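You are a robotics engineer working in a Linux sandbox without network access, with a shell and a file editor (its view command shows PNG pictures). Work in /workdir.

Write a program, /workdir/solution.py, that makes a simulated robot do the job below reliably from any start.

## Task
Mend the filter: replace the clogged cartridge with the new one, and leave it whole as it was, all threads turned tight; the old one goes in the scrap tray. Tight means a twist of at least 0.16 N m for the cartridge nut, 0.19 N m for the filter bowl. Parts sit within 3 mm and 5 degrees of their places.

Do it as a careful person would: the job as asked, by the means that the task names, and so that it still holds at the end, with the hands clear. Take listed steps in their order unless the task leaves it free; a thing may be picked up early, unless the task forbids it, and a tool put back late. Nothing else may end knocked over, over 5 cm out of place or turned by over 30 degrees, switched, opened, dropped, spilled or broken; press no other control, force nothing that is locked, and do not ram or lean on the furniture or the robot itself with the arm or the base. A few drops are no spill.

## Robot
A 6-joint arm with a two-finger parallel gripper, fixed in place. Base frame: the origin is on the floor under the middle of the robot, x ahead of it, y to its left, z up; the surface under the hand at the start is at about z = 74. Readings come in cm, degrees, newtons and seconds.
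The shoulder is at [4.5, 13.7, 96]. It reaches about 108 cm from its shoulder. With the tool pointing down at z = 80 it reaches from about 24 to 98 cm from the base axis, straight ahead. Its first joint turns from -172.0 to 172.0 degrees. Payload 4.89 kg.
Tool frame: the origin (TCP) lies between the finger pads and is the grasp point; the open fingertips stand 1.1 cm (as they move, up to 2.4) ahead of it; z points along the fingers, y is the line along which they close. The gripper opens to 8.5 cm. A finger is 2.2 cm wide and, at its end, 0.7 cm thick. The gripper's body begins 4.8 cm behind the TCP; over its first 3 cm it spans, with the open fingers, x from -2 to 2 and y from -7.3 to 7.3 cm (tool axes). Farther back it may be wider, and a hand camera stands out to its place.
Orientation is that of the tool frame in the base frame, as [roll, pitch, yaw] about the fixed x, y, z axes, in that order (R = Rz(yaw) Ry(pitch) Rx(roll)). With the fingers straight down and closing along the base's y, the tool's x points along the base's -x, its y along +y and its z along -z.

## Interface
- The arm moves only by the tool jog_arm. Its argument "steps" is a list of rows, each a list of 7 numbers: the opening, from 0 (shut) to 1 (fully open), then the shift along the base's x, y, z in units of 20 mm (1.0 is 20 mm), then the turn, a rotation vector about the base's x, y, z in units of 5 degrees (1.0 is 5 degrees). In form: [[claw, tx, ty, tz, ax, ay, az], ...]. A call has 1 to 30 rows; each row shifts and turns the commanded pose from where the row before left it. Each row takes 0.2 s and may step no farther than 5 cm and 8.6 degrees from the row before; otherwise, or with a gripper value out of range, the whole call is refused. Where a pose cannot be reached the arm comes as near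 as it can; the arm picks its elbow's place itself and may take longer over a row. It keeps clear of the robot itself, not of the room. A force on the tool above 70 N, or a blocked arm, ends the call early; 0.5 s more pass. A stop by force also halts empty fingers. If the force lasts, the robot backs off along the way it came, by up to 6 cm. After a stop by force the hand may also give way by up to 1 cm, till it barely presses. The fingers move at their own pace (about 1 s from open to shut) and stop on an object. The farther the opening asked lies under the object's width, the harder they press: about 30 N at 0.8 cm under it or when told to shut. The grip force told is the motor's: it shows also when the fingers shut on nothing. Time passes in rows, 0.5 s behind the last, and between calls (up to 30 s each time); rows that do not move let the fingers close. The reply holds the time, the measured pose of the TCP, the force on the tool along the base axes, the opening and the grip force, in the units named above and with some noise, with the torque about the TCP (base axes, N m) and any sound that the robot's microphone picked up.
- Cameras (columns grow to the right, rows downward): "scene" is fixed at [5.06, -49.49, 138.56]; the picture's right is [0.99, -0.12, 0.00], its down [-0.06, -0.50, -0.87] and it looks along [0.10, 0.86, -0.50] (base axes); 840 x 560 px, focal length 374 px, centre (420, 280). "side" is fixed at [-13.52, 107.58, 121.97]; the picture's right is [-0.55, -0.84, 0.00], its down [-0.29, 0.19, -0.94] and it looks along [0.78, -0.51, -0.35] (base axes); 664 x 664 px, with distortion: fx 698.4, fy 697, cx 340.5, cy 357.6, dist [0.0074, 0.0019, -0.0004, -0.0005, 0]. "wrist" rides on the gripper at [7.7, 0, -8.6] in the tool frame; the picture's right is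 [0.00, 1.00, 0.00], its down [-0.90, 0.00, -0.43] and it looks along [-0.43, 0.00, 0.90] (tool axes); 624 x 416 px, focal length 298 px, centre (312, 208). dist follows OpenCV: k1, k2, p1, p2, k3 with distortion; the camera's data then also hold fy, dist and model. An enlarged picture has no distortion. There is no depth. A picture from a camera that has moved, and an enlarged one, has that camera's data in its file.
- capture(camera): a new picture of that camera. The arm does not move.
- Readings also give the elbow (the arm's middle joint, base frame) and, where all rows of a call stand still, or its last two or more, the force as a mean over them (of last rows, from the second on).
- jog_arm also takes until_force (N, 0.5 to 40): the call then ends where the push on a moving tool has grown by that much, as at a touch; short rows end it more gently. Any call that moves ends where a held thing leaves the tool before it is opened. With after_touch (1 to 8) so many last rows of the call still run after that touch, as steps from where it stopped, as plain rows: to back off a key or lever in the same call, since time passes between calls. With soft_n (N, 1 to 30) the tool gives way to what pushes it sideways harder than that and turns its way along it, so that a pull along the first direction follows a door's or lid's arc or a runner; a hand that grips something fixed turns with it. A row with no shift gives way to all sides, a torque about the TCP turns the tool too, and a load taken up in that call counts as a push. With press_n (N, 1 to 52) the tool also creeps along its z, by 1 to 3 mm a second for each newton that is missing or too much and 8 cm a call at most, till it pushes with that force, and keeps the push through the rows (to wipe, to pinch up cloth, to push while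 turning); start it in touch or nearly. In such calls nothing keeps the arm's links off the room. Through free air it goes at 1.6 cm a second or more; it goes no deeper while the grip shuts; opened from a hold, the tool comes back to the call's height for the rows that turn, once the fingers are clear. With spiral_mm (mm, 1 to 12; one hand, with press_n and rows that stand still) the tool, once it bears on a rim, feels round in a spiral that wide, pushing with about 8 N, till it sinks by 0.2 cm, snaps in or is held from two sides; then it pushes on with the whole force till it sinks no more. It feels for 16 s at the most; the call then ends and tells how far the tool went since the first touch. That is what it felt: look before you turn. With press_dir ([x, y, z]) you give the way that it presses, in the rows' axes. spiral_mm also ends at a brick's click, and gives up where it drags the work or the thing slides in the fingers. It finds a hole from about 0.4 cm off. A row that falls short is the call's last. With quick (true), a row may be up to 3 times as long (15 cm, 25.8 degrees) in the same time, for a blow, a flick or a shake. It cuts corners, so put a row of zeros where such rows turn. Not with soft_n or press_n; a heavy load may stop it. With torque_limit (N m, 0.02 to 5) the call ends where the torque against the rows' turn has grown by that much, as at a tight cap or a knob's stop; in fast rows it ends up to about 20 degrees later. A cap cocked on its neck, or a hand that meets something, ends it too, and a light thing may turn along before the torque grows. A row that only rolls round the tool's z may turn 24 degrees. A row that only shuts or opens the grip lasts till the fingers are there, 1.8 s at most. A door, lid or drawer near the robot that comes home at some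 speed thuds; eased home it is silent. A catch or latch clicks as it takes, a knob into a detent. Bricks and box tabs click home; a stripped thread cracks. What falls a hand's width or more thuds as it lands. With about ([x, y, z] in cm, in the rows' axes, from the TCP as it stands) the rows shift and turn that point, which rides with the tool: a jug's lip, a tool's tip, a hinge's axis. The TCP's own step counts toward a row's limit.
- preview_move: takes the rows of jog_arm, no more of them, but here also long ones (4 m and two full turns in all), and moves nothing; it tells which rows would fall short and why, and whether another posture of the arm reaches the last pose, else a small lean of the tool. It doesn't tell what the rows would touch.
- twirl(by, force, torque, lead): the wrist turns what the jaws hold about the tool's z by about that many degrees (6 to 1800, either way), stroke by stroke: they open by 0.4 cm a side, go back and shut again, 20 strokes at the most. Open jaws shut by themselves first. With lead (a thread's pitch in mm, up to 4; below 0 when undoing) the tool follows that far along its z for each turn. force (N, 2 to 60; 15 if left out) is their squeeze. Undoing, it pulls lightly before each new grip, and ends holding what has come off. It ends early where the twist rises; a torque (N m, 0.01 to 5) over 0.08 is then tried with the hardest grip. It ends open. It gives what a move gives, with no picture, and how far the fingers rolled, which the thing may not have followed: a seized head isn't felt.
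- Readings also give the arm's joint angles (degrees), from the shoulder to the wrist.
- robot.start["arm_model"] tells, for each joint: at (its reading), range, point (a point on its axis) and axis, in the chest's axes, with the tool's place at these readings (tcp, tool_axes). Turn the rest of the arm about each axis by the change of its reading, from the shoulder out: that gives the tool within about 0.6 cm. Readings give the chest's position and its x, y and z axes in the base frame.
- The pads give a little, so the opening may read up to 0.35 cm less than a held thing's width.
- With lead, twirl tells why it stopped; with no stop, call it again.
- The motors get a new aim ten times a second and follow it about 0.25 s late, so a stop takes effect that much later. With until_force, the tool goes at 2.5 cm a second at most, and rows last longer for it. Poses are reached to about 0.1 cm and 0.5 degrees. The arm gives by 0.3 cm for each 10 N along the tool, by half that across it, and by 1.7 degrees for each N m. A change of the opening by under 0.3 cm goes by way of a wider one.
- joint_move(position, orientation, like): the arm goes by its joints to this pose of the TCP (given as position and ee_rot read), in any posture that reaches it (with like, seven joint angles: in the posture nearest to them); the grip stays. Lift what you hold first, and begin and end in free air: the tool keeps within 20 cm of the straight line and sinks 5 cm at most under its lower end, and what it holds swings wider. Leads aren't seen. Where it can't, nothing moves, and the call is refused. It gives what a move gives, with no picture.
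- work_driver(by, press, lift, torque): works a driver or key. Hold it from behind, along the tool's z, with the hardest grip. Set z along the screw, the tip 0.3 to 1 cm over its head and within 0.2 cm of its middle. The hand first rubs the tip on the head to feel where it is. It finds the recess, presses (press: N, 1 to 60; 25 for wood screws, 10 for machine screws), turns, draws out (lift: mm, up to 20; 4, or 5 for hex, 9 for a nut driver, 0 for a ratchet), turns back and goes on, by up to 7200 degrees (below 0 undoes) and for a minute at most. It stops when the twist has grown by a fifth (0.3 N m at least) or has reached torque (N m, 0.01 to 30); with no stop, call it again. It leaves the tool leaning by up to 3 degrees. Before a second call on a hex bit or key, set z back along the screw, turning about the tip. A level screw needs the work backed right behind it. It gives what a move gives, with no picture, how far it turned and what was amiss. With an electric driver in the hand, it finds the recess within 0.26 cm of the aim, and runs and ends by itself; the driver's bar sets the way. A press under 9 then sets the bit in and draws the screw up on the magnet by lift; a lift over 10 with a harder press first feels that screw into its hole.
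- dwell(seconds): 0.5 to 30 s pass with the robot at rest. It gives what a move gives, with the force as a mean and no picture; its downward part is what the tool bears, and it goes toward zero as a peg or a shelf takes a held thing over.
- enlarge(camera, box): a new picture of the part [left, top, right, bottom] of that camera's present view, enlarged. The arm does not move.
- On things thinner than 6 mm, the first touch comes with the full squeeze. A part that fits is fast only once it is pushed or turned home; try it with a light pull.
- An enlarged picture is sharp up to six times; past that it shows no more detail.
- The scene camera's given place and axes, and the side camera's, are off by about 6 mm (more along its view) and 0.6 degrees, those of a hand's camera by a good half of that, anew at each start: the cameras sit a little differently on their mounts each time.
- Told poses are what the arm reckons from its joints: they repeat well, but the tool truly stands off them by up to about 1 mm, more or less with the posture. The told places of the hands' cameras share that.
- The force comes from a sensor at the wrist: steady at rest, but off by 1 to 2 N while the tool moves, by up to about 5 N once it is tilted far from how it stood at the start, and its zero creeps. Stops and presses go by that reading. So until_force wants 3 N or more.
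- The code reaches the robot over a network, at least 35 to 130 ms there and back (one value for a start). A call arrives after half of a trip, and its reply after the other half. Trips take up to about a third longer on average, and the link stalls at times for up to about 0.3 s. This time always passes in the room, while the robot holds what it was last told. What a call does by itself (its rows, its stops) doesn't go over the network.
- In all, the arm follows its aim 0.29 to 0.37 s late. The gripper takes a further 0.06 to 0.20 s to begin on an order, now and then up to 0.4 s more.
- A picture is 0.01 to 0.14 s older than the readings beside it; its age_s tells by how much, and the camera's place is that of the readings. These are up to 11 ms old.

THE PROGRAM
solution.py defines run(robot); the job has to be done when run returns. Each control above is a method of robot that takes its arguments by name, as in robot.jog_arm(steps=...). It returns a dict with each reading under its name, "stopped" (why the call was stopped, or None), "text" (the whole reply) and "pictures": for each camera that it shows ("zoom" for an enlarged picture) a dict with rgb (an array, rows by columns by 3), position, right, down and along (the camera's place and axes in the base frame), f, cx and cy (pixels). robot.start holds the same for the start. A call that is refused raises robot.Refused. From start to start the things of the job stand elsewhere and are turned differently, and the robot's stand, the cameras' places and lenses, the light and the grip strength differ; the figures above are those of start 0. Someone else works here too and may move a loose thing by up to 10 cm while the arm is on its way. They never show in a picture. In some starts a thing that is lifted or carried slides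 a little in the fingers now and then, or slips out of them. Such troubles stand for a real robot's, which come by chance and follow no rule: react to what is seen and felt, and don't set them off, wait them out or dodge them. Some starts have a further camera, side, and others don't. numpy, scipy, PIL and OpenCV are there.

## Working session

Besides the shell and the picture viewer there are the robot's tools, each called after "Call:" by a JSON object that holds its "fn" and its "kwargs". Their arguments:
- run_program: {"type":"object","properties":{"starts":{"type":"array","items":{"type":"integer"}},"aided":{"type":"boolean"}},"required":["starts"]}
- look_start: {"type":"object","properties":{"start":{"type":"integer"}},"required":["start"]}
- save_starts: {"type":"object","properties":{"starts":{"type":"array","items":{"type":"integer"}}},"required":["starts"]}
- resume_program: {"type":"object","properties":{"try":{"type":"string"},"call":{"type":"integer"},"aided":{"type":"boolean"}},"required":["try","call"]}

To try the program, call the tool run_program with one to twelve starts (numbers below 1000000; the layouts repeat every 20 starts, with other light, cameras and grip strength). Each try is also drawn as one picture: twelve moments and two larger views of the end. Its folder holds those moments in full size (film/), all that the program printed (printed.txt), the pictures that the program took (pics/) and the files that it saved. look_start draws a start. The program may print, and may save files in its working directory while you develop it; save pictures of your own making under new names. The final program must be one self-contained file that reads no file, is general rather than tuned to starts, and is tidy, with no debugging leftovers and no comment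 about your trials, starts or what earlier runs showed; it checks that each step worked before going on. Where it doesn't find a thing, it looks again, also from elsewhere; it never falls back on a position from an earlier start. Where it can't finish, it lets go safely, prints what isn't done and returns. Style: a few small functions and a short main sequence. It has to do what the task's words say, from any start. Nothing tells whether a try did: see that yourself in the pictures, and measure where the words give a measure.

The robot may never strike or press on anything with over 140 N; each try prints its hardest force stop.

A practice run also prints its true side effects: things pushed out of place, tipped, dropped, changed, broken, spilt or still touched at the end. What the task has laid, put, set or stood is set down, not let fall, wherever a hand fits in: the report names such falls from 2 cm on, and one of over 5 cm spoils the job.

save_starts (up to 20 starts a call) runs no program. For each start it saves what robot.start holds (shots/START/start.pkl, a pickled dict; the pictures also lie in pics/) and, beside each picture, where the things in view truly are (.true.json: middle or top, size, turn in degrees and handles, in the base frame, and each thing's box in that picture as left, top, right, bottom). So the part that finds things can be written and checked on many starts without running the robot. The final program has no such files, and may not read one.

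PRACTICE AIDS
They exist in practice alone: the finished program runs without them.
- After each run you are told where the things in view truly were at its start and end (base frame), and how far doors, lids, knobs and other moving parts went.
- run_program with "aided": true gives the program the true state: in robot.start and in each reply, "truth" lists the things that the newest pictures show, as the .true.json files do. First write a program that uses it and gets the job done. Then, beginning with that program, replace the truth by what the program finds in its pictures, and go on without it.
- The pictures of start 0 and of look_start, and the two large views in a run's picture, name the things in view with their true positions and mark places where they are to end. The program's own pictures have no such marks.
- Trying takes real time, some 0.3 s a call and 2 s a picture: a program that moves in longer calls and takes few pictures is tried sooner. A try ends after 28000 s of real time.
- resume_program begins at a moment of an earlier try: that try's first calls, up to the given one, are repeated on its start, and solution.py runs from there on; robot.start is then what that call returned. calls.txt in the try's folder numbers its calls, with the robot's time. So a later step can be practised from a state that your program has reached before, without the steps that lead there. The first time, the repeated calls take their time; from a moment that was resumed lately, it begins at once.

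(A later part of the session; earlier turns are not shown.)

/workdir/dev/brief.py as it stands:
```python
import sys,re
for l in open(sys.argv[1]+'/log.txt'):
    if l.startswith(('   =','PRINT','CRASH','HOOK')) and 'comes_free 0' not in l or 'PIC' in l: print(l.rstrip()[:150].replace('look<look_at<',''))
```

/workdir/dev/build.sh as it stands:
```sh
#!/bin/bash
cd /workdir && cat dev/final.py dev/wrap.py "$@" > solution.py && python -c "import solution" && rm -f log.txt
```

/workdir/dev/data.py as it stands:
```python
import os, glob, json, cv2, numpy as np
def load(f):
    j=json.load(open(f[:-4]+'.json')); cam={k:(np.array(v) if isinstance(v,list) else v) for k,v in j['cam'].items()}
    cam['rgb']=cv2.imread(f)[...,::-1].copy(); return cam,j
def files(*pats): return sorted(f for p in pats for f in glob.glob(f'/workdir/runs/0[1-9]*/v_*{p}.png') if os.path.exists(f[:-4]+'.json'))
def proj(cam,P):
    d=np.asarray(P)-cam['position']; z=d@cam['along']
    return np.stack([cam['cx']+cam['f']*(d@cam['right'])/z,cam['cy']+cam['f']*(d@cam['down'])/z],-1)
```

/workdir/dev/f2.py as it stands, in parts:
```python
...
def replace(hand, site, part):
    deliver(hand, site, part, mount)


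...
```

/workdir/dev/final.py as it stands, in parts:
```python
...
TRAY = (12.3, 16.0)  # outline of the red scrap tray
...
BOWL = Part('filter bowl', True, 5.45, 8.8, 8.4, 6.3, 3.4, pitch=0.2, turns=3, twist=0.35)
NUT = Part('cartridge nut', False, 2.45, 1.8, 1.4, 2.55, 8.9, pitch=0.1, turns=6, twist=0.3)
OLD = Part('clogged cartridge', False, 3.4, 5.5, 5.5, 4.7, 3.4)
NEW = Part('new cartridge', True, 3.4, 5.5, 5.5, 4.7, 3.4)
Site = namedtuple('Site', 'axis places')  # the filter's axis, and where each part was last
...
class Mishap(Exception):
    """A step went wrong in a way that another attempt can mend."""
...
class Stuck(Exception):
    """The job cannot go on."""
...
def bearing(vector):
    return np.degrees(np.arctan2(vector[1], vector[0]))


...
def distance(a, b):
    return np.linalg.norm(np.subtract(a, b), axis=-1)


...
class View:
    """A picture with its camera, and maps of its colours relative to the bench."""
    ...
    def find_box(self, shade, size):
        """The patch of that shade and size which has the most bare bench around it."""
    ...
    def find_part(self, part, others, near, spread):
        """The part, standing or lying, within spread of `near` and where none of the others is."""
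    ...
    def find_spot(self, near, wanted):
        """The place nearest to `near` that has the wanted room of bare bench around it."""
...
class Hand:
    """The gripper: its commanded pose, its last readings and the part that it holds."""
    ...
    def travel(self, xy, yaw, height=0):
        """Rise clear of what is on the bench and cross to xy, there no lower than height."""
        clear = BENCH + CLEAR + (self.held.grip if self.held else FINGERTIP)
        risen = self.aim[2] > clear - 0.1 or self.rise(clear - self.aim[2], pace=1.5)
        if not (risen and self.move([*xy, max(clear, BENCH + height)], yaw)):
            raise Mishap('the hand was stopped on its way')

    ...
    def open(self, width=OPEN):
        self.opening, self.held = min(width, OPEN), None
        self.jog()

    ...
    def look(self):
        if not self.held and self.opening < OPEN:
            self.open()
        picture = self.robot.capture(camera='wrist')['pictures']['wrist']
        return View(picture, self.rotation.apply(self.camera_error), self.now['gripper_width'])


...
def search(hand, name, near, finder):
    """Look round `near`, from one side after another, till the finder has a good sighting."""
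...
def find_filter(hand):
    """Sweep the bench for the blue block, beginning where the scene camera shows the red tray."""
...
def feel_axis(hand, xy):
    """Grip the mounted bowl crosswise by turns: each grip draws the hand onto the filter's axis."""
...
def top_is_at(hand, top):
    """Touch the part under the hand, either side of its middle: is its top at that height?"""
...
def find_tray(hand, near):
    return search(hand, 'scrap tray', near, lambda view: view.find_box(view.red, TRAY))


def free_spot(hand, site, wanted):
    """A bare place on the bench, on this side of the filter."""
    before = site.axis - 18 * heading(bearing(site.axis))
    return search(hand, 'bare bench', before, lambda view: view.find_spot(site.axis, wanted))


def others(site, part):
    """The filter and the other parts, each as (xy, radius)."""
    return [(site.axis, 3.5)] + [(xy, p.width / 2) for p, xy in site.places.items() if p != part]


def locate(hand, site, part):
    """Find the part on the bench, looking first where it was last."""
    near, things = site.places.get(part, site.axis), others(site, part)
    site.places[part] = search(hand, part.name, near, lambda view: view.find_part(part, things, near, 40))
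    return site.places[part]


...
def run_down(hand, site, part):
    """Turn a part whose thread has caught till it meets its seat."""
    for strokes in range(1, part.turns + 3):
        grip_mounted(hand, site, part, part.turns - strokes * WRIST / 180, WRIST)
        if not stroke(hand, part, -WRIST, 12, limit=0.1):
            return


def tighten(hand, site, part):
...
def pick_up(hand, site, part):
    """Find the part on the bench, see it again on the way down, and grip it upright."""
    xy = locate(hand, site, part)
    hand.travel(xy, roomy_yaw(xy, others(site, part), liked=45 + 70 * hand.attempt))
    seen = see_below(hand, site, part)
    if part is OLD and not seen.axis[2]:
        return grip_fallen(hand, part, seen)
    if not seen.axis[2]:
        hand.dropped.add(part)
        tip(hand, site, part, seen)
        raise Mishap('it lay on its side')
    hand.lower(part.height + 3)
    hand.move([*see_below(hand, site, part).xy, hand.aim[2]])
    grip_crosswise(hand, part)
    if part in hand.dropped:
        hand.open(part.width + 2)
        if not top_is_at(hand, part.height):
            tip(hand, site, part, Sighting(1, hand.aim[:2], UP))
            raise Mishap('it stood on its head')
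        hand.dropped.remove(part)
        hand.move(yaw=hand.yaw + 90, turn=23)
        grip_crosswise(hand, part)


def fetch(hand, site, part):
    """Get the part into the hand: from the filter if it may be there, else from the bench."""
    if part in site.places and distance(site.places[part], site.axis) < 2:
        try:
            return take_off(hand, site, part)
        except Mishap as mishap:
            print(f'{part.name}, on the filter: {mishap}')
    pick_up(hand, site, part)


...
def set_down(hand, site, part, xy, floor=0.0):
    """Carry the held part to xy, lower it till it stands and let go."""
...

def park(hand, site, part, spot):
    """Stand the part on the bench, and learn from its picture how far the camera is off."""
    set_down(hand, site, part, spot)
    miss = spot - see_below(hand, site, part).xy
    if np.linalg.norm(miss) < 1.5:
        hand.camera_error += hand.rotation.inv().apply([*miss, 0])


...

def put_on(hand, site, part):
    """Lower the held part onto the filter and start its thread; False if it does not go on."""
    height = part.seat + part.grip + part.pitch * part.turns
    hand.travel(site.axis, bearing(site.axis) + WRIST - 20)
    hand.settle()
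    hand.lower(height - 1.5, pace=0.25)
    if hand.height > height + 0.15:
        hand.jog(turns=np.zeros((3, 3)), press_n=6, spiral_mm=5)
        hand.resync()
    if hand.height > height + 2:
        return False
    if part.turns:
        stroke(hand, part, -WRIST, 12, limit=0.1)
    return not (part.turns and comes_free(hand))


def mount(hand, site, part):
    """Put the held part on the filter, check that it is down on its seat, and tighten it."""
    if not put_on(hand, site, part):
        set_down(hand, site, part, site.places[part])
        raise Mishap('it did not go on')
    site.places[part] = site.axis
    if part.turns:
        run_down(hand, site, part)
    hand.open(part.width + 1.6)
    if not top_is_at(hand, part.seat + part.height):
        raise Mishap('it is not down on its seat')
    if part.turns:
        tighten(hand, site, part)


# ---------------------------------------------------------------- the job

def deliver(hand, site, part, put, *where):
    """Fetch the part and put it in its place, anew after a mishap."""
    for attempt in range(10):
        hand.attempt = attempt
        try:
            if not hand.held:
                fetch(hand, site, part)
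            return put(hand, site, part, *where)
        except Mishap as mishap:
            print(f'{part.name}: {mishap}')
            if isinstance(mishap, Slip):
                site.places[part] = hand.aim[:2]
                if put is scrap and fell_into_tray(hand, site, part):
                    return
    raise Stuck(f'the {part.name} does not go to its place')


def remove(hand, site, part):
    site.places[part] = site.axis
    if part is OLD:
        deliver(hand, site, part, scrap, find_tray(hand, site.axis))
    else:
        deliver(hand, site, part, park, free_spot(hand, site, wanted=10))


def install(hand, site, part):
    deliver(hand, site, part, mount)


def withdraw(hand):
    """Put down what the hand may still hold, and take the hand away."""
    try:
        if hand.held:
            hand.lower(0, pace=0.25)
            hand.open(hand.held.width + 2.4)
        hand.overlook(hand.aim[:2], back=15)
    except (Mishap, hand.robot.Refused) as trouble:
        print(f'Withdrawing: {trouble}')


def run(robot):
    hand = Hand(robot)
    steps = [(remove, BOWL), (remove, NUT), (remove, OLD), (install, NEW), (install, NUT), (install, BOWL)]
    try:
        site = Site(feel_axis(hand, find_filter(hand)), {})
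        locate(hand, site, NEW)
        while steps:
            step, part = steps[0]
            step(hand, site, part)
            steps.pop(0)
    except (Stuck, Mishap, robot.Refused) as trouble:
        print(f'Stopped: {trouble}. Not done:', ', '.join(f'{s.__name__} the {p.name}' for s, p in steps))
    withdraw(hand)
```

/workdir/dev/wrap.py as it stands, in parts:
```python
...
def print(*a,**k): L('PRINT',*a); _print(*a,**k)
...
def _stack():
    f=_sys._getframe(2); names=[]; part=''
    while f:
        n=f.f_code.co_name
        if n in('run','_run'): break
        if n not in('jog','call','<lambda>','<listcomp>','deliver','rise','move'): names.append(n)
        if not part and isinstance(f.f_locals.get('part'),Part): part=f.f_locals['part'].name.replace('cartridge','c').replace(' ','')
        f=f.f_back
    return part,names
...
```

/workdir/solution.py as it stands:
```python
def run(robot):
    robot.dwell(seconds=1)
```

```bash
cd /workdir/dev; cp final.py final_v2.py; python - <<'EOF'
s=open('final.py').read()
def rep(a,b,c=1):
    global s
    assert s.count(a)==c,(a,s.count(a))
    s=s.replace(a,b)
rep('''    """Get the part into the hand: from the filter if it may be there, else from the bench."""
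    if part in site.places and distance(site.places[part], site.axis) < 2:
''','''    """Get the part into the hand: from the filter if it may be there, else from the bench."""
    if hand.held:
        return
    if distance(site.places[part], site.axis) < 2:
''')
a=s.index('def park(hand'); b=s.index('def put_on(')
s=s[:a]+s[b:]
a=s.index('def mount(hand'); b=s.index('def withdraw(')
s=s[:a]+'''# ---------------------------------------------------------------- the job

def park(hand, site, part):
    """Stand the part on the bench, and learn from its picture how far the camera is off."""
    spot = free_spot(hand, site, wanted=10)
    fetch(hand, site, part)
    set_down(hand, site, part, spot)
    seen = hand.look().find_part(part, others(site, part), spot, 6)
    if seen.fit > 0.4 and seen.axis[2] and distance(seen.xy, spot) < 1.5:
        hand.camera_error += hand.rotation.inv().apply([*spot - seen.xy, 0])


def scrap(hand, site, part):
    """Stand the part in the tray, unless it has slipped into it, and check that the tray is still there."""
    tray = find_tray(hand, site.axis)
    if part in hand.dropped and not hand.held and distance(locate(hand, site, part), tray) < 6.9:
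        return
    fetch(hand, site, part)
    hand.travel(tray, bearing(tray))
    view = hand.look()
    seen = view.find_box(view.red, TRAY)
    tray = seen.xy if seen.fit > 0.3 else find_tray(hand, tray)
    set_down(hand, site, part, tray, floor=0.4)
    if distance(find_tray(hand, tray), tray) > 3:
        raise Mishap('it is not in the tray')


def mount(hand, site, part):
    """Put the part on the filter, check that it is down on its seat, and tighten it."""
    fetch(hand, site, part)
    if not put_on(hand, site, part):
        set_down(hand, site, part, site.places[part])
        raise Mishap('it did not go on')
    site.places[part] = site.axis
    if part.turns:
        run_down(hand, site, part)
    hand.open(part.width + 1.6)
    if not top_is_at(hand, part.seat + part.height):
        raise Mishap('it is not down on its seat')
    if part.turns:
        tighten(hand, site, part)


def survey(hand):
    """Find the filter and the new cartridge."""
    axis = feel_axis(hand, find_filter(hand))
    site = Site(axis, dict.fromkeys([BOWL, NUT, OLD], axis))
    locate(hand, site, NEW)
    return site


def persist(hand, site, step, part):
    """Do the step, anew after each mishap."""
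    for attempt in range(10):
        hand.attempt = attempt
        try:
            return step(hand, site, part)
        except Mishap as mishap:
            print(f'{part.name}: {mishap}')
            if isinstance(mishap, Slip):
                site.places[part] = hand.aim[:2]
    raise Stuck(f'the {part.name} does not go to its place')


'''+s[b:]
a=s.index('def run(robot')
s=s[:a]+'''def run(robot):
    hand = Hand(robot)
    steps = [(park, BOWL), (park, NUT), (scrap, OLD), (mount, NEW), (mount, NUT), (mount, BOWL)]
    try:
        site = survey(hand)
        while steps:
            persist(hand, site, *steps[0])
            steps.pop(0)
    except (Stuck, Mishap, robot.Refused) as trouble:
        print(f'Stopped: {trouble}. Not done:', ', '.join(f'{s.__name__} the {p.name}' for s, p in steps))
    withdraw(hand)
'''
rep('''    if part in hand.dropped:
        hand.open(part.width + 2)''','''    if part in hand.dropped and part is not OLD:
        hand.open(part.width + 2)''')
open('final.py','w').write(s)
EOF
sed -i "s/'deliver','rise'/'persist','rise'/" wrap.py
python t2.py | awk '{print}' | cut -c1-120 | sort -k2 -n | head -12
cat > t6.py <<'EOF'
from data import *
from final import *
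import re
fits=[]
for f in sorted(glob.glob('/workdir/runs/02*/v_*_cloggedc.png')):
    if 'search' not in f and 'scrap' not in f: continue
    cam,j=load(f); v=View(cam,0,j['w']); s=v.find_box(v.red,TRAY)
    print(f[14:],round(s.fit,2),None if s.xy is None else s.xy.round(1), np.round(j['position']))
EOF
python t6.py
```

```text
021_start105/v_003 0.63 [([0.3, -0.4], [7.6, 7.8])]
021_start105/v_005 0.65 [([-0.1, -0.6], [7.9, 8.2])]
020_start25/v_003_ 0.7 [([-0.1, -0.7], [7.7, 7.8])]
021_start100/v_005 0.72 [([0.9, -0.5], [6.2, 7.9])]
021_start110/v_003 0.79 [([0.2, 0.6], [7.5, 7.7])]
022_start110/v_003 0.81 [([0.2, 0.6], [7.5, 7.8])]
021_start108/v_003 0.82 [([0.1, -0.2], [7.7, 7.8])]
020_start30/v_003_ 0.83 [([-0.1, 0.6], [7.5, 7.6])]
021_start111/v_003 0.83 [([0.3, 0.2], [7.7, 7.7])]
022_start116/v_003 0.84 [([0.3, -0.6], [7.6, 7.9])]
022_start120/v_003 0.84 [([0.3, 0.3], [7.7, 7.9])]
020_start26/v_003_ 0.85 [([0.4, 0.2], [7.6, 7.7])]
020_start13/v_154_search_cloggedc.png 0.93 [45.5 69.9] [ 56.  49. 106.]
020_start13/v_164_scrap_cloggedc.png 0.89 [45.8 69.9] [45. 70. 92.]
020_start13/v_173_search_cloggedc.png 1.0 [45.8 70. ] [ 45.  70. 106.]
020_start20/v_152_search_cloggedc.png 0.92 [53.  77.1] [ 63.  56. 106.]
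020_start20/v_162_scrap_cloggedc.png 0.83 [53.1 77.1] [52. 77. 92.]
020_start20/v_171_search_cloggedc.png 1.0 [53.1 77.1] [ 49.  71. 106.]
020_start21/v_152_search_cloggedc.png 1.0 [51.8 63.4] [ 63.  42. 106.]
020_start21/v_162_scrap_cloggedc.png 0.86 [52.2 62.6] [52. 63. 92.]
020_start21/v_171_search_cloggedc.png 1.0 [52.1 62.6] [ 52.  62. 106.]
020_start23/v_150_search_cloggedc.png 1.0 [55.6 66.5] [ 67.  45. 106.]
020_start23/v_159_scrap_cloggedc.png 0.85 [56.  66.2] [56. 66. 92.]
020_start23/v_168_search_cloggedc.png 1.0 [55.8 66.1] [ 56.  65. 106.]
020_start24/v_153_search_cloggedc.png 1.0 [55.5 66.3] [ 67.  45. 106.]
020_start24/v_165_scrap_cloggedc.png 0.9 [56.  65.9] [56. 66. 92.]
020_start24/v_174_search_cloggedc.png 1.0 [55.9 65.9] [ 56.  65. 106.]
020_start25/v_152_search_cloggedc.png 1.0 [65.9 62.3] [ 76.  41. 106.]
020_start25/v_161_scrap_cloggedc.png 0.89 [66.5 61.9] [66. 63. 92.]
020_start25/v_170_search_cloggedc.png 1.0 [66.4 61.8] [ 63.  59. 106.]
020_start26/v_156_search_cloggedc.png 1.0 [59.5 69.6] [ 70.  49. 106.]
020_start26/v_165_scrap_cloggedc.png 0.89 [59.7 69.6] [59. 69. 92.]
020_start26/v_174_search_cloggedc.png 1.0 [59.6 69.6] [ 56.  65. 106.]
020_start27/v_152_search_cloggedc.png 0.92 [51.7 62.7] [ 63.  42. 106.]
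020_start27/v_163_scrap_cloggedc.png 0.85 [52.4 62.2] [52. 63. 92.]
020_start27/v_172_search_cloggedc.png 0.92 [52.1 62.1] [ 52.  62. 106.]
020_start28/v_154_search_cloggedc.png 0.88 [52.  55.3] [ 63.  35. 106.]
020_start28/v_164_scrap_cloggedc.png 0.86 [52.4 55.1] [52. 56. 92.]
020_start28/v_173_search_cloggedc.png 0.9 [52.3 55.1] [ 53.  55. 106.]
020_start29/v_152_search_cloggedc.png 0.88 [48.6 66.8] [ 59.  45. 106.]
020_start29/v_162_scrap_cloggedc.png 0.88 [48.9 66.6] [49. 66. 92.]
020_start29/v_171_search_cloggedc.png 0.89 [48.8 66.6] [ 49.  66. 106.]
020_start30/v_156_search_cloggedc.png 0.88 [45.1 63.2] [ 56.  42. 106.]
020_start30/v_167_scrap_cloggedc.png 0.92 [45.1 62.9] [45. 63. 92.]
020_start30/v_176_search_cloggedc.png 0.89 [45.1 63. ] [ 46.  62. 106.]
020_start31/v_153_search_cloggedc.png 0.97 [56.4 73.2] [ 67.  52. 106.]
020_start31/v_165_search_cloggedc.png 1.0 [56.2 73.5] [ 56.  65. 106.]
020_start31/v_176_search_cloggedc.png 0.98 [56.2 73.4] [ 59.  59. 106.]
020_start31/v_189_search_cloggedc.png 0.89 [56.2 73.4] [ 60.  59. 106.]
020_start31/v_191_search_cloggedc.png 0.9 [55.6 73.5] [ 60.  59. 106.]
020_start31/v_193_search_cloggedc.png 0 None [ 60.  59. 106.]
020_start31/v_195_search_cloggedc.png 0 None [ 44.  43. 106.]
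020_start31/v_197_search_cloggedc.png 0.91 [56.3 73.4] [ 61.  60. 106.]
020_start31/v_199_search_cloggedc.png 0.73 [55.3 73.2] [ 44.  43. 106.]
020_start31/v_201_search_cloggedc.png 0 None [ 61.  60. 106.]
020_start31/v_214_search_cloggedc.png 0.92 [56.2 73.4] [ 61.  60. 106.]
020_start31/v_216_search_cloggedc.png 0.91 [55.6 73.5] [ 61.  60. 106.]
020_start31/v_218_search_cloggedc.png 0 None [ 61.  60. 106.]
020_start31/v_220_search_cloggedc.png 0 None [ 45.  45. 106.]
020_start31/v_222_search_cloggedc.png 0.9 [56.2 73.4] [ 61.  61. 106.]
020_start31/v_224_search_cloggedc.png 0.77 [55.3 73.3] [ 45.  45. 106.]
020_start31/v_226_search_cloggedc.png 0 None [ 61.  61. 106.]
020_start31/v_230_search_cloggedc.png 0.74 [56.1 73.1] [ 52.  41. 106.]
020_start31/v_251_search_cloggedc.png 0 None [ 68.  23. 106.]
020_start31/v_253_search_cloggedc.png 0.83 [56.9 72.3] [ 68.  23. 106.]
020_start31/v_255_search_cloggedc.png 0 None [ 68.  23. 106.]
020_start31/v_257_search_cloggedc.png 0 None [ 47.  16. 106.]
020_start31/v_259_search_cloggedc.png 0 None [ 81.  27. 106.]
020_start31/v_261_search_cloggedc.png 0 None [ 47.  16. 106.]
020_start31/v_263_search_cloggedc.png 0 None [ 81.  27. 106.]
```

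```bash
cd /workdir/dev; cat > t7.py <<'EOF'
from data import *
from final import *
import re
for f in sorted(glob.glob('/workdir/runs/02[012]*/v_*search_*.png')):
    n=int(os.path.basename(f)[2:5])
    if not(('filterbowl' in f and n<40) or ('cnut' in f and n<90)): continue
    log=open(os.path.dirname(f)+'/log.txt').read()
    m=re.search(r'feel_axis (\[.*?\])',log); t=np.array(eval(m.group(1)))
    old=re.search(r'\n%d [^\n]*PIC\n   = find_spot (.*?) cpu'%n,log)
    cam,j=load(f); v=View(cam,0,j['w']); s=v.find_spot(t,10)
    print(f[14:],round(s.fit,2),s.xy.round(1),round(distance(s.xy,t),1),old and old.group(1))
EOF
python t7.py; ./build.sh
```

```text
020_start13/v_029_search_filterbowl.png 1.01 [48.2 38. ] 13.2 [1.01, [48.18, 37.98], None]
020_start13/v_080_search_cnut.png 1.03 [39.3 49. ] 16.6 [1.0, [39.65, 48.38], None]
020_start20/v_029_search_filterbowl.png 1.0 [50.1 50.5] 13.8 [1.0, [50.14, 50.52], None]
020_start20/v_077_search_cnut.png 1.02 [50.4 38.2] 21.6 [1.02, [49.73, 37.93], None]
020_start21/v_029_search_filterbowl.png 1.01 [54.2 31.2] 13.6 [1.02, [54.2, 31.2], None]
020_start21/v_077_search_cnut.png 1.0 [46.  42.1] 16.9 [1.0, [46.29, 41.79], None]
020_start23/v_029_search_filterbowl.png 1.02 [57.7 34.6] 13.8 [1.01, [57.34, 35.15], None]
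020_start23/v_076_search_cnut.png 1.0 [49.6 47.1] 17.1 [1.01, [49.82, 46.92], None]
020_start24/v_029_search_filterbowl.png 1.01 [55.9 36.2] 13.9 [1.01, [55.95, 36.21], None]
020_start24/v_078_search_cnut.png 1.01 [49.5 48.5] 17.3 [1.0, [49.95, 49.68], None]
020_start25/v_029_search_filterbowl.png 1.01 [59.9 41.6] 17.2 [1.0, [60.2, 41.03], None]
020_start25/v_077_search_cnut.png 1.01 [73.4 23.8] 18.3 [1.01, [73.77, 24.2], None]
020_start26/v_029_search_filterbowl.png 1.02 [61.7 37.7] 13.9 [1.0, [61.27, 38.27], None]
020_start26/v_080_search_cnut.png 1.02 [53.3 48.7] 16.7 [1.01, [53.3, 48.76], None]
020_start27/v_029_search_filterbowl.png 1.0 [52.2 32.6] 14.1 [1.0, [52.19, 32.58], None]
020_start27/v_077_search_cnut.png 1.0 [45.6 44.3] 17.5 [1.02, [46.12, 45.59], None]
020_start28/v_029_search_filterbowl.png 1.01 [52.2 25.4] 14.1 [1.01, [52.2, 25.38], None]
020_start28/v_078_search_cnut.png 1.0 [60.9 14.3] 20.5 [1.0, [61.24, 14.51], None]
020_start29/v_029_search_filterbowl.png 1.02 [42.6 46.2] 16.8 [1.01, [42.61, 46.2], None]
020_start29/v_077_search_cnut.png 1.0 [57.6 27.3] 18.0 [1.0, [58.19, 27.45], None]
020_start30/v_029_search_filterbowl.png 1.03 [39.6 39.8] 16.4 [1.03, [39.62, 39.83], None]
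020_start30/v_080_search_cnut.png 1.0 [56.4 22. ] 19.7 [1.0, [56.54, 21.72], None]
020_start31/v_029_search_filterbowl.png 1.01 [60.5 39. ] 14.6 [1.0, [60.52, 38.95], None]
020_start31/v_077_search_cnut.png 1.04 [46.  58.4] 21.4 [1.05, [45.66, 58.17], None]
021_start101/v_031_search_filterbowl.png 1.0 [51.6 34. ] 13.7 [1.0, [54.21, 31.41], None]
021_start102/v_031_search_filterbowl.png 1.01 [61.4 31.4] 13.5 [1.01, [59.31, 33.43], None]
021_start103/v_031_search_filterbowl.png 1.0 [56.7 36.5] 13.1 [1.02, [56.65, 36.48], None]
021_start105/v_033_search_filterbowl.png 1.0 [60.2 42.6] 16.9 [1.0, [60.17, 42.57], None]
021_start106/v_031_search_filterbowl.png 1.0 [59.4 40. ] 13.8 [1.0, [58.95, 40.55], None]
021_start107/v_031_search_filterbowl.png 1.0 [53.4 32.5] 13.3 [1.01, [53.36, 32.5], None]
021_start108/v_031_search_filterbowl.png 1.01 [54.1 23.8] 14.0 [1.01, [52.41, 25.34], None]
021_start109/v_031_search_filterbowl.png 1.01 [42.4 46.3] 17.1 [1.0, [42.68, 44.68], None]
021_start111/v_031_search_filterbowl.png 1.04 [60.4 38.9] 14.8 [1.04, [60.39, 38.89], None]
022_start100/v_031_search_filterbowl.png 1.03 [49.2 49.9] 14.9 [1.03, [49.23, 49.91], None]
022_start101/v_031_search_filterbowl.png 1.01 [54.2 31.3] 13.6 [1.01, [54.25, 31.29], None]
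022_start110/v_031_search_filterbowl.png 1.0 [40.5 39.5] 15.5 [1.0, [40.09, 40.09], None]
022_start112/v_031_search_filterbowl.png 1.0 [62.1 23. ] 14.1 [1.01, [62.07, 23.02], None]
022_start113/v_031_search_filterbowl.png 1.0 [45.2 38.9] 14.5 [1.01, [44.71, 39.43], None]
022_start114/v_031_search_filterbowl.png 1.0 [59.7 32. ] 14.1 [1.0, [59.72, 32.01], None]
022_start115/v_031_search_filterbowl.png 1.02 [45.4 39.9] 13.8 [1.03, [45.36, 39.91], None]
022_start116/v_031_search_filterbowl.png 1.05 [44.1 33.4] 14.4 [1.05, [44.13, 33.36], None]
022_start117/v_031_search_filterbowl.png 1.0 [49.8 47.9] 16.9 [1.0, [49.75, 47.91], None]
022_start118/v_031_search_filterbowl.png 1.01 [48.9 36.2] 13.9 [1.0, [48.51, 36.74], None]
022_start119/v_031_search_filterbowl.png 1.01 [55.9 43.6] 13.7 [1.01, [55.85, 43.64], None]
022_start120/v_031_search_filterbowl.png 1.06 [49.2 49.9] 15.0 [0.99, [49.7, 50.41], None]
```

Call:
{"fn": "run_program", "kwargs": {"starts": [200,201,202,203,204,205,206,207,208,209,210,211]}}

```text
start 200: the program ran to its end; ended at 715 s after 332 calls; force stops 0; side effects: none; picture: runs/024_start200/film.png
truly, at the start (base frame, cm): new cartridge middle [59.7, 44.4, 76.7], turned 164.0 degrees; cartridge nut middle [62.9, 55.9, 83.8], turned -45.0 degrees; filter bowl middle [62.9, 55.9, 81.8], turned -45.0 degrees; clogged cartridge middle [62.9, 55.9, 80.1], turned -45.0 degrees; scrap top [52.3, 76.4, 74.4], turned -42.0 degrees
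truly, at the end (base frame, cm): new cartridge middle [62.9, 55.9, 80.1], turned -14.0 degrees; cartridge nut middle [62.9, 55.9, 83.8], turned 41.0 degrees; filter bowl middle [62.9, 55.9, 81.8], turned -170.0 degrees; clogged cartridge middle [52.5, 76.7, 77.1], turned -20.0 degrees; scrap top [52.3, 76.4, 74.4], turned -42.0 degrees; scrap tray middle [52.3, 76.4, 75.7], turned -42.0 degrees

start 201: the program ran to its end; ended at 702 s after 332 calls; force stops 0; side effects: none; picture: runs/024_start201/film.png
truly, at the start (base frame, cm): new cartridge middle [79.4, 37.8, 76.7], turned 1.0 degrees; cartridge nut middle [62.9, 41.7, 83.8], turned -45.0 degrees; filter bowl middle [62.9, 41.7, 81.8], turned -45.0 degrees; clogged cartridge middle [62.9, 41.7, 80.1], turned -45.0 degrees; scrap top [52.3, 62.2, 74.4], turned -42.0 degrees
truly, at the end (base frame, cm): new cartridge middle [62.9, 41.7, 80.1], turned -161.0 degrees; cartridge nut middle [62.9, 41.7, 83.8], turned 43.0 degrees; filter bowl middle [62.9, 41.7, 81.8], turned -165.0 degrees; clogged cartridge middle [52.7, 62.5, 77.1], turned -21.0 degrees; scrap top [52.3, 62.2, 74.4], turned -42.0 degrees; scrap tray middle [52.3, 62.2, 75.7], turned -42.0 degrees

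start 202: the program ran to its end; ended at 709 s after 342 calls; force stops 0; side effects: none; picture: runs/024_start202/film.png
truly, at the start (base frame, cm): new cartridge middle [89.3, 33.8, 76.7], turned 28.0 degrees; cartridge nut middle [70.0, 41.7, 83.8], turned -45.0 degrees; filter bowl middle [70.0, 41.7, 81.8], turned -45.0 degrees; clogged cartridge middle [70.0, 41.7, 80.1], turned -45.0 degrees; scrap top [59.4, 62.2, 74.4], turned -42.0 degrees
truly, at the end (base frame, cm): new cartridge middle [70.1, 41.7, 80.1], turned -132.0 degrees; cartridge nut middle [70.0, 41.7, 83.8], turned 49.0 degrees; filter bowl middle [70.0, 41.7, 81.8], turned 125.0 degrees; clogged cartridge middle [59.6, 62.4, 77.1], turned -22.0 degrees; scrap top [59.4, 62.2, 74.4], turned -42.0 degrees; scrap tray middle [59.4, 62.2, 75.7], turned -42.0 degrees
filter bowl: it is not where it was

start 203: the program ran to its end; ended at 750 s after 344 calls; force stops 0; side effects: none; picture: runs/024_start203/film.png
truly, at the start (base frame, cm): new cartridge middle [69.4, 24.3, 76.7], turned -125.0 degrees; cartridge nut middle [66.5, 45.3, 83.8], turned -45.0 degrees; filter bowl middle [66.5, 45.3, 81.8], turned -45.0 degrees; clogged cartridge middle [66.5, 45.3, 80.1], turned -45.0 degrees; scrap top [55.8, 65.8, 74.4], turned -42.0 degrees
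truly, at the end (base frame, cm): new cartridge middle [66.5, 45.3, 80.1], turned 80.0 degrees; cartridge nut middle [66.5, 45.3, 83.8], turned 44.0 degrees; filter bowl middle [66.5, 45.3, 81.8], turned -166.0 degrees; clogged cartridge middle [56.0, 66.2, 77.1], turned -22.0 degrees; scrap top [55.8, 65.8, 74.4], turned -42.0 degrees; scrap tray middle [55.8, 65.8, 75.7], turned -42.0 degrees

start 204: the program ran to its end; ended at 696 s after 334 calls; force stops 0; side effects: none; picture: runs/024_start204/film.png
truly, at the start (base frame, cm): new cartridge middle [84.3, 40.1, 76.7], turned 127.0 degrees; cartridge nut middle [66.5, 45.3, 83.8], turned -45.0 degrees; filter bowl middle [66.5, 45.3, 81.8], turned -45.0 degrees; clogged cartridge middle [66.5, 45.3, 80.1], turned -45.0 degrees; scrap top [55.8, 65.8, 74.4], turned -42.0 degrees
truly, at the end (base frame, cm): new cartridge middle [66.5, 45.3, 80.1], turned -29.0 degrees; cartridge nut middle [66.4, 45.3, 83.8], turned 12.0 degrees; filter bowl middle [66.5, 45.3, 81.8], turned -163.0 degrees; clogged cartridge middle [56.0, 66.2, 77.1], turned -22.0 degrees; scrap top [55.8, 65.8, 74.4], turned -42.0 degrees; scrap tray middle [55.8, 65.8, 75.7], turned -42.0 degrees

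start 205: the program ran to its end; ended at 998 s after 452 calls; force stops 0; side effects: none; picture: runs/024_start205/film.png
truly, at the start (base frame, cm): new cartridge middle [71.3, 35.8, 76.7], turned 94.0 degrees; cartridge nut middle [77.1, 41.7, 83.8], turned -45.0 degrees; filter bowl middle [77.1, 41.7, 81.8], turned -45.0 degrees; clogged cartridge middle [77.1, 41.7, 80.1], turned -45.0 degrees; scrap top [66.4, 62.3, 74.4], turned -42.0 degrees
truly, at the end (base frame, cm): new cartridge middle [77.0, 41.8, 80.1], turned -116.0 degrees; cartridge nut middle [77.1, 41.7, 83.8], turned 140.0 degrees; filter bowl middle [77.1, 41.7, 81.8], turned -166.0 degrees; clogged cartridge middle [66.6, 62.5, 77.1], turned -23.0 degrees; scrap top [66.4, 62.3, 74.4], turned -42.0 degrees; scrap tray middle [66.4, 62.3, 75.7], turned -42.0 degrees
cartridge nut: it slipped out of the fingers
cartridge nut: it lay on its side
cartridge nut: it stood on its head
cartridge nut: it lay on its side

start 206: the program ran to its end; ended at 715 s after 353 calls; force stops 0; side effects: none; picture: runs/024_start206/film.png
truly, at the start (base frame, cm): new cartridge middle [78.2, 31.6, 76.7], turned 150.0 degrees; cartridge nut middle [70.0, 48.8, 83.8], turned -45.0 degrees; filter bowl middle [70.0, 48.8, 81.8], turned -45.0 degrees; clogged cartridge middle [70.0, 48.8, 80.1], turned -45.0 degrees; scrap top [59.4, 69.3, 74.4], turned -42.0 degrees
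truly, at the end (base frame, cm): new cartridge middle [70.0, 48.7, 80.1], turned -7.0 degrees; cartridge nut middle [70.0, 48.8, 83.8], turned 49.0 degrees; filter bowl middle [70.0, 48.8, 81.8], turned -166.0 degrees; clogged cartridge middle [59.5, 69.5, 77.1], turned -24.0 degrees; scrap top [59.4, 69.3, 74.4], turned -42.0 degrees; scrap tray middle [59.4, 69.3, 75.7], turned -42.0 degrees

start 207: the program ran to its end; ended at 874 s after 405 calls; force stops 0; side effects: none; picture: runs/024_start207/film.png
truly, at the start (base frame, cm): new cartridge middle [75.4, 30.4, 76.7], turned 71.0 degrees; cartridge nut middle [62.9, 41.7, 83.8], turned -45.0 degrees; filter bowl middle [62.9, 41.7, 81.8], turned -45.0 degrees; clogged cartridge middle [62.9, 41.7, 80.1], turned -45.0 degrees
truly, at the end (base frame, cm): new cartridge middle [62.9, 41.8, 80.1], turned 66.0 degrees; cartridge nut middle [62.9, 41.7, 83.8], turned 39.0 degrees; filter bowl middle [62.9, 41.7, 81.8], turned -166.0 degrees; clogged cartridge middle [52.3, 62.4, 77.1], turned -21.0 degrees; scrap top [52.3, 62.2, 74.4], turned -42.0 degrees; scrap tray middle [52.3, 62.2, 75.7], turned -42.0 degrees
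new cartridge: it slipped out of the fingers
new cartridge: it lay on its side
new cartridge: it is not where it was

start 208: the program ran to its end; ended at 800 s after 366 calls; force stops 0; side effects: none; picture: runs/024_start208/film.png
truly, at the start (base frame, cm): new cartridge middle [50.5, 42.6, 76.7], turned 165.0 degrees; cartridge nut middle [62.9, 34.6, 83.8], turned -45.0 degrees; filter bowl middle [62.9, 34.6, 81.8], turned -45.0 degrees; clogged cartridge middle [62.9, 34.6, 80.1], turned -45.0 degrees; scrap top [52.3, 55.2, 74.4], turned -42.0 degrees
truly, at the end (base frame, cm): new cartridge middle [62.9, 34.7, 80.1], turned 43.0 degrees; cartridge nut middle [62.9, 34.6, 83.8], turned 44.0 degrees; filter bowl middle [62.9, 34.6, 81.8], turned 144.0 degrees; clogged cartridge middle [52.6, 55.3, 77.1], turned -18.0 degrees; scrap top [52.3, 55.2, 74.4], turned -42.0 degrees; scrap tray middle [52.3, 55.2, 75.7], turned -42.0 degrees
filter bowl: it did not go on
filter bowl: it is not where it was

start 209: the program ran to its end; ended at 714 s after 333 calls; force stops 0; side effects: none; picture: runs/024_start209/film.png
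truly, at the start (base frame, cm): new cartridge middle [51.1, 36.7, 76.7], turned 43.0 degrees; cartridge nut middle [59.4, 45.3, 83.8], turned -45.0 degrees; filter bowl middle [59.4, 45.3, 81.8], turned -45.0 degrees; clogged cartridge middle [59.4, 45.3, 80.1], turned -45.0 degrees; scrap top [48.8, 65.8, 74.4], turned -42.0 degrees
truly, at the end (base frame, cm): new cartridge middle [59.4, 45.3, 80.1], turned -134.0 degrees; cartridge nut middle [59.4, 45.3, 83.8], turned 53.0 degrees; filter bowl middle [59.4, 45.3, 81.8], turned -165.0 degrees; clogged cartridge middle [48.9, 66.0, 77.1], turned -21.0 degrees; scrap top [48.8, 65.8, 74.4], turned -42.0 degrees; scrap tray middle [48.8, 65.8, 75.7], turned -42.0 degrees

start 210: the program ran to its end; ended at 685 s after 332 calls; force stops 0; side effects: none; picture: runs/024_start210/film.png
truly, at the start (base frame, cm): new cartridge middle [48.7, 31.0, 76.7], turned 91.0 degrees; cartridge nut middle [55.9, 41.7, 83.8], turned -45.0 degrees; filter bowl middle [55.9, 41.7, 81.8], turned -45.0 degrees; clogged cartridge middle [55.9, 41.7, 80.1], turned -45.0 degrees; scrap top [45.3, 62.2, 74.4], turned -42.0 degrees
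truly, at the end (base frame, cm): new cartridge middle [55.9, 41.7, 80.1], turned -84.0 degrees; cartridge nut middle [55.9, 41.7, 83.8], turned 50.0 degrees; filter bowl middle [55.9, 41.7, 81.8], turned -165.0 degrees; clogged cartridge middle [45.4, 62.6, 77.1], turned -21.0 degrees; scrap top [45.3, 62.2, 74.4], turned -42.0 degrees; scrap tray middle [45.3, 62.2, 75.7], turned -42.0 degrees

start 211: the program ran to its end; ended at 762 s after 373 calls; force stops 0; side effects: none; picture: runs/024_start211/film.png
truly, at the start (base frame, cm): new cartridge middle [54.7, 49.1, 76.7], turned -136.0 degrees; cartridge nut middle [66.5, 52.3, 83.8], turned -45.0 degrees; filter bowl middle [66.5, 52.3, 81.8], turned -45.0 degrees; clogged cartridge middle [66.5, 52.3, 80.1], turned -45.0 degrees; scrap top [55.9, 72.8, 74.4], turned -42.0 degrees
truly, at the end (base frame, cm): new cartridge middle [66.5, 52.3, 80.1], turned 51.0 degrees; cartridge nut middle [66.5, 52.3, 83.8], turned -55.0 degrees; filter bowl middle [66.5, 52.3, 81.8], turned -169.0 degrees; clogged cartridge middle [56.0, 73.0, 77.1], turned -23.0 degrees; scrap top [55.9, 72.8, 74.4], turned -42.0 degrees; scrap tray middle [55.9, 72.8, 75.7], turned -42.0 degrees
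cartridge nut: it slipped out of the fingers
cartridge nut: it is not where it was
```

```bash
cd /workdir; for d in runs/024_*; do echo "== $d"; grep -h "tighten" $d/log.txt | grep -i "twist\|torque\|rolled" | sed 's/ p\[.*g[0-9]* / /' | cut -c1-260; done
```

```text
== runs/024_start200
273 cnut tighten<mount t572.8 fingers rolled: 7.0 strokes: 2 stopped: the twist at the wrist rose to the torque asked for
329 filterbowl tighten<mount t708.8 fingers rolled: 7.0 strokes: 2 stopped: the twist at the wrist rose to the torque asked for
== runs/024_start201
272 cnut tighten<mount t557.4 fingers rolled: 26.0 strokes: 2 stopped: the twist at the wrist rose to the torque asked for
329 filterbowl tighten<mount t696.0 fingers rolled: 7.0 strokes: 2 stopped: the twist at the wrist rose to the torque asked for
== runs/024_start202
276 cnut tighten<mount t558.7 fingers rolled: 8.0 strokes: 2 stopped: the twist at the wrist rose to the torque asked for
339 filterbowl tighten<mount t703.2 fingers rolled: 8.0 strokes: 2 stopped: the twist at the wrist rose to the torque asked for
== runs/024_start203
283 cnut tighten<mount t591.6 fingers rolled: 26.0 strokes: 2 stopped: the twist at the wrist rose to the torque asked for
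341 filterbowl tighten<mount t743.7 fingers rolled: 7.0 strokes: 2 stopped: the twist at the wrist rose to the torque asked for
== runs/024_start204
273 cnut tighten<mount t537.5 fingers rolled: 26.0 strokes: 2 stopped: the twist at the wrist rose to the torque asked for
331 filterbowl tighten<mount t689.8 fingers rolled: 9.0 strokes: 2 stopped: the twist at the wrist rose to the torque asked for
== runs/024_start205
391 cnut tighten<mount t848.7 fingers rolled: 8.0 strokes: 2 stopped: the twist at the wrist rose to the torque asked for
449 filterbowl tighten<mount t991.9 fingers rolled: 8.0 strokes: 2 stopped: the twist at the wrist rose to the torque asked for
== runs/024_start206
290 cnut tighten<mount t574.8 fingers rolled: 20.0 strokes: 2 stopped: the twist at the wrist rose to the torque asked for
350 filterbowl tighten<mount t708.9 fingers rolled: 9.0 strokes: 2 stopped: the twist at the wrist rose to the torque asked for
== runs/024_start207
342 cnut tighten<mount t725.4 fingers rolled: 26.0 strokes: 2 stopped: the twist at the wrist rose to the torque asked for
402 filterbowl tighten<mount t867.5 fingers rolled: 8.0 strokes: 2 stopped: the twist at the wrist rose to the torque asked for
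== runs/024_start208
270 cnut tighten<mount t553.0 fingers rolled: 0.0 strokes: 2 stopped: the twist at the wrist rose to the torque asked for
363 filterbowl tighten<mount t794.3 fingers rolled: 7.0 strokes: 2 stopped: the twist at the wrist rose to the torque asked for
== runs/024_start209
272 cnut tighten<mount t556.6 fingers rolled: 7.0 strokes: 2 stopped: the twist at the wrist rose to the torque asked for
330 filterbowl tighten<mount t707.8 fingers rolled: 7.0 strokes: 2 stopped: the twist at the wrist rose to the torque asked for
== runs/024_start210
273 cnut tighten<mount t544.6 fingers rolled: 12.0 strokes: 2 stopped: the twist at the wrist rose to the torque asked for
329 filterbowl tighten<mount t679.4 fingers rolled: 15.0 strokes: 2 stopped: the twist at the wrist rose to the torque asked for
== runs/024_start211
310 cnut tighten<mount t619.1 fingers rolled: 8.0 strokes: 2 stopped: the twist at the wrist rose to the torque asked for
370 filterbowl tighten<mount t756.2 fingers rolled: 8.0 strokes: 2 stopped: the twist at the wrist rose to the torque asked for
```

```bash
cd /workdir; for s in 205 207; do echo "== $s"; python dev/brief.py runs/024_start$s | tail -n +9; done
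```

```text
== 205
29 newc look<search<locate PIC
   = find_part [0.88, [70.95, 35.53], [0.0, 0.0, 1.0]] cpu1.9
31 filterbowl look<search<free_spot PIC
   = find_spot [1.0, [60.22, 40.97], None] cpu0.0
   = comes_free 1.0 cpu0.0
76 filterbowl look<park PIC
   = find_part [0.95, [60.04, 40.86], [0.0, 0.0, 1.0]] cpu0.4
78 cnut look<search<free_spot PIC
   = find_spot [1.0, [73.45, 24.56], None] cpu0.0
   = comes_free 1.0 cpu0.0
151 cnut look<park PIC
   = find_part [0.93, [73.42, 24.46], [0.0, 0.0, 1.0]] cpu0.4
153 cloggedc look<search<find_tray PIC
   = find_box [1.0, [66.18, 62.87], None] cpu0.0
165 cloggedc look<scrap PIC
   = find_box [0.87, [66.61, 62.49], None] cpu0.0
174 cloggedc look<search<find_tray PIC
   = find_box [1.0, [66.4, 62.43], None] cpu0.0
176 newc look<search<locate PIC
   = find_part [0.87, [71.18, 35.79], [0.0, 0.0, 1.0]] cpu1.2
178 newc look<see_below<pick_up PIC
   = find_part [0.98, [71.23, 35.72], [0.0, 0.0, 1.0]] cpu0.5
180 newc look<see_below<pick_up PIC
   = find_part [0.96, [71.22, 35.68], [0.0, 0.0, 1.0]] cpu0.3
   = top_is_at 1.0 cpu0.0
202 cnut look<search<locate PIC
   = find_part [0.84, [73.45, 24.72], [0.0, 0.0, 1.0]] cpu0.8
204 cnut look<see_below<pick_up PIC
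   = find_part [0.87, [73.41, 24.5], [0.0, 0.0, 1.0]] cpu0.3
206 cnut look<see_below<pick_up PIC
   = find_part [0.99, [73.48, 24.51], [0.0, 0.0, 1.0]] cpu0.3
PRINT cartridge nut: it slipped out of the fingers
219 cnut look<search<locate PIC
   = find_part [0.7, [68.64, 23.51], [0.5, 0.87, 0.0]] cpu1.2
221 cnut look<see_below<pick_up PIC
   = find_part [0.67, [68.85, 23.72], [0.5, 0.87, 0.0]] cpu0.3
223 cnut look<search<free_spot PIC
   = find_spot [1.0, [44.62, 57.3], None] cpu0.0
PRINT cartridge nut: it lay on its side
242 cnut look<search<locate PIC
   = find_part [0.73, [46.31, 59.98], [0.0, 0.0, 1.0]] cpu1.7
245 cnut look<see_below<pick_up PIC
   = find_part [0.69, [46.56, 59.74], [0.0, 0.0, 1.0]] cpu0.4
247 cnut look<see_below<pick_up PIC
   = find_part [0.83, [46.61, 59.84], [0.0, 0.0, 1.0]] cpu0.4
   = top_is_at 0.0 cpu0.0
263 cnut look<search<free_spot PIC
   = find_spot [1.0, [68.38, 25.45], None] cpu0.0
PRINT cartridge nut: it stood on its head
282 cnut look<search<locate PIC
   = find_part [0.61, [71.74, 27.14], [0.0, 0.0, 1.0]] cpu1.4
284 cnut look<see_below<pick_up PIC
   = find_part [0.66, [71.6, 27.16], [0.87, 0.5, 0.0]] cpu0.4
286 cnut look<search<free_spot PIC
   = find_spot [0.9, [54.5, 27.07], None] cpu0.0
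PRINT cartridge nut: it lay on its side
305 cnut look<search<locate PIC
   = find_part [0.87, [56.29, 28.58], [0.0, 0.0, 1.0]] cpu0.5
307 cnut look<see_below<pick_up PIC
   = find_part [0.88, [56.49, 28.47], [0.0, 0.0, 1.0]] cpu0.3
309 cnut look<see_below<pick_up PIC
   = find_part [0.95, [56.47, 28.45], [0.0, 0.0, 1.0]] cpu0.4
   = top_is_at 1.0 cpu0.0
   = top_is_at 1.0 cpu0.0
396 filterbowl look<search<locate PIC
   = find_part [0.84, [59.92, 41.04], [0.0, 0.0, 1.0]] cpu1.0
398 filterbowl look<see_below<pick_up PIC
   = find_part [0.96, [60.13, 40.92], [0.0, 0.0, 1.0]] cpu0.4
400 filterbowl look<see_below<pick_up PIC
   = find_part [0.93, [60.12, 40.87], [0.0, 0.0, 1.0]] cpu0.3
   = top_is_at 1.0 cpu0.0
== 207
29 newc look<search<locate PIC
   = find_part [0.79, [75.67, 30.42], [0.0, 0.0, 1.0]] cpu1.9
31 filterbowl look<search<free_spot PIC
   = find_spot [1.01, [52.45, 32.85], None] cpu0.0
   = comes_free 1.0 cpu0.0
76 filterbowl look<park PIC
   = find_part [0.88, [52.61, 33.02], [0.0, 0.0, 1.0]] cpu0.3
78 cnut look<search<free_spot PIC
   = find_spot [1.0, [46.14, 44.6], None] cpu0.0
   = comes_free 1.0 cpu0.0
151 cnut look<park PIC
   = find_part [0.74, [46.32, 44.64], [0.0, 0.0, 1.0]] cpu0.3
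153 cloggedc look<search<find_tray PIC
   = find_box [0.89, [52.3, 62.54], None] cpu0.0
163 cloggedc look<scrap PIC
   = find_box [0.93, [52.43, 62.47], None] cpu0.0
172 cloggedc look<search<find_tray PIC
   = find_box [0.91, [52.41, 62.4], None] cpu0.0
174 newc look<search<locate PIC
   = find_part [0.91, [75.28, 30.13], [0.0, 0.0, 1.0]] cpu2.1
176 newc look<see_below<pick_up PIC
   = find_part [0.99, [75.23, 30.19], [0.0, 0.0, 1.0]] cpu0.5
178 newc look<see_below<pick_up PIC
   = find_part [0.98, [75.1, 30.06], [0.0, 0.0, 1.0]] cpu0.3
PRINT new cartridge: it slipped out of the fingers
191 newc look<search<locate PIC
   = find_part [0.27, [65.39, 37.06], [0.71, 0.71, 0.0]] cpu2.5
193 newc look<search<locate PIC
   = find_part [0.73, [69.84, 16.32], [0.0, 1.0, 0.0]] cpu2.1
195 newc look<see_below<pick_up PIC
   = find_part [0.78, [70.3, 16.11], [0.0, 1.0, 0.0]] cpu0.4
197 newc look<search<free_spot PIC
   = find_spot [1.0, [32.49, 52.74], None] cpu0.0
PRINT new cartridge: it lay on its side
218 newc look<search<locate PIC
   = find_part [0.9, [33.54, 54.65], [0.0, 0.0, 1.0]] cpu2.1
221 newc look<see_below<pick_up PIC
   = find_part [0.89, [33.75, 54.78], [0.0, 0.0, 1.0]] cpu0.4
223 newc look<see_below<pick_up PIC
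   = find_part [0, None, None] cpu0.3
PRINT new cartridge: it is not where it was
226 newc look<search<locate PIC
   = find_part [0.88, [29.52, 50.75], [0.0, 0.0, 1.0]] cpu3.6
228 newc look<see_below<pick_up PIC
   = find_part [0.93, [29.17, 51.01], [0.0, 0.0, 1.0]] cpu0.5
230 newc look<see_below<pick_up PIC
   = find_part [0.88, [29.04, 51.11], [0.0, 0.0, 1.0]] cpu0.3
   = top_is_at 1.0 cpu0.0
   = top_is_at 1.0 cpu0.0
264 cnut look<search<locate PIC
   = find_part [0.54, [46.21, 44.57], [0.0, 0.0, 1.0]] cpu0.8
266 cnut look<search<locate PIC
   = find_part [0.56, [46.39, 44.66], [0.0, 0.0, 1.0]] cpu2.0
268 cnut look<search<locate PIC
   = find_part [0.56, [46.11, 44.83], [0.0, 0.0, 1.0]] cpu1.5
270 cnut look<search<locate PIC
   = find_part [0.6, [46.17, 44.38], [0.87, 0.5, 0.0]] cpu2.4
272 cnut look<see_below<pick_up PIC
   = find_part [0.67, [46.17, 44.52], [0.0, 0.0, 1.0]] cpu0.3
274 cnut look<see_below<pick_up PIC
   = find_part [0.87, [46.08, 44.42], [0.0, 0.0, 1.0]] cpu0.3
   = top_is_at 1.0 cpu0.0
347 filterbowl look<search<locate PIC
   = find_part [0.85, [52.33, 32.78], [0.0, 0.0, 1.0]] cpu1.9
349 filterbowl look<see_below<pick_up PIC
   = find_part [0.87, [52.35, 32.63], [0.0, 0.0, 1.0]] cpu0.4
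351 filterbowl look<see_below<pick_up PIC
   = find_part [0.85, [52.33, 32.64], [0.0, 0.0, 1.0]] cpu0.3
   = top_is_at 1.0 cpu0.0
```

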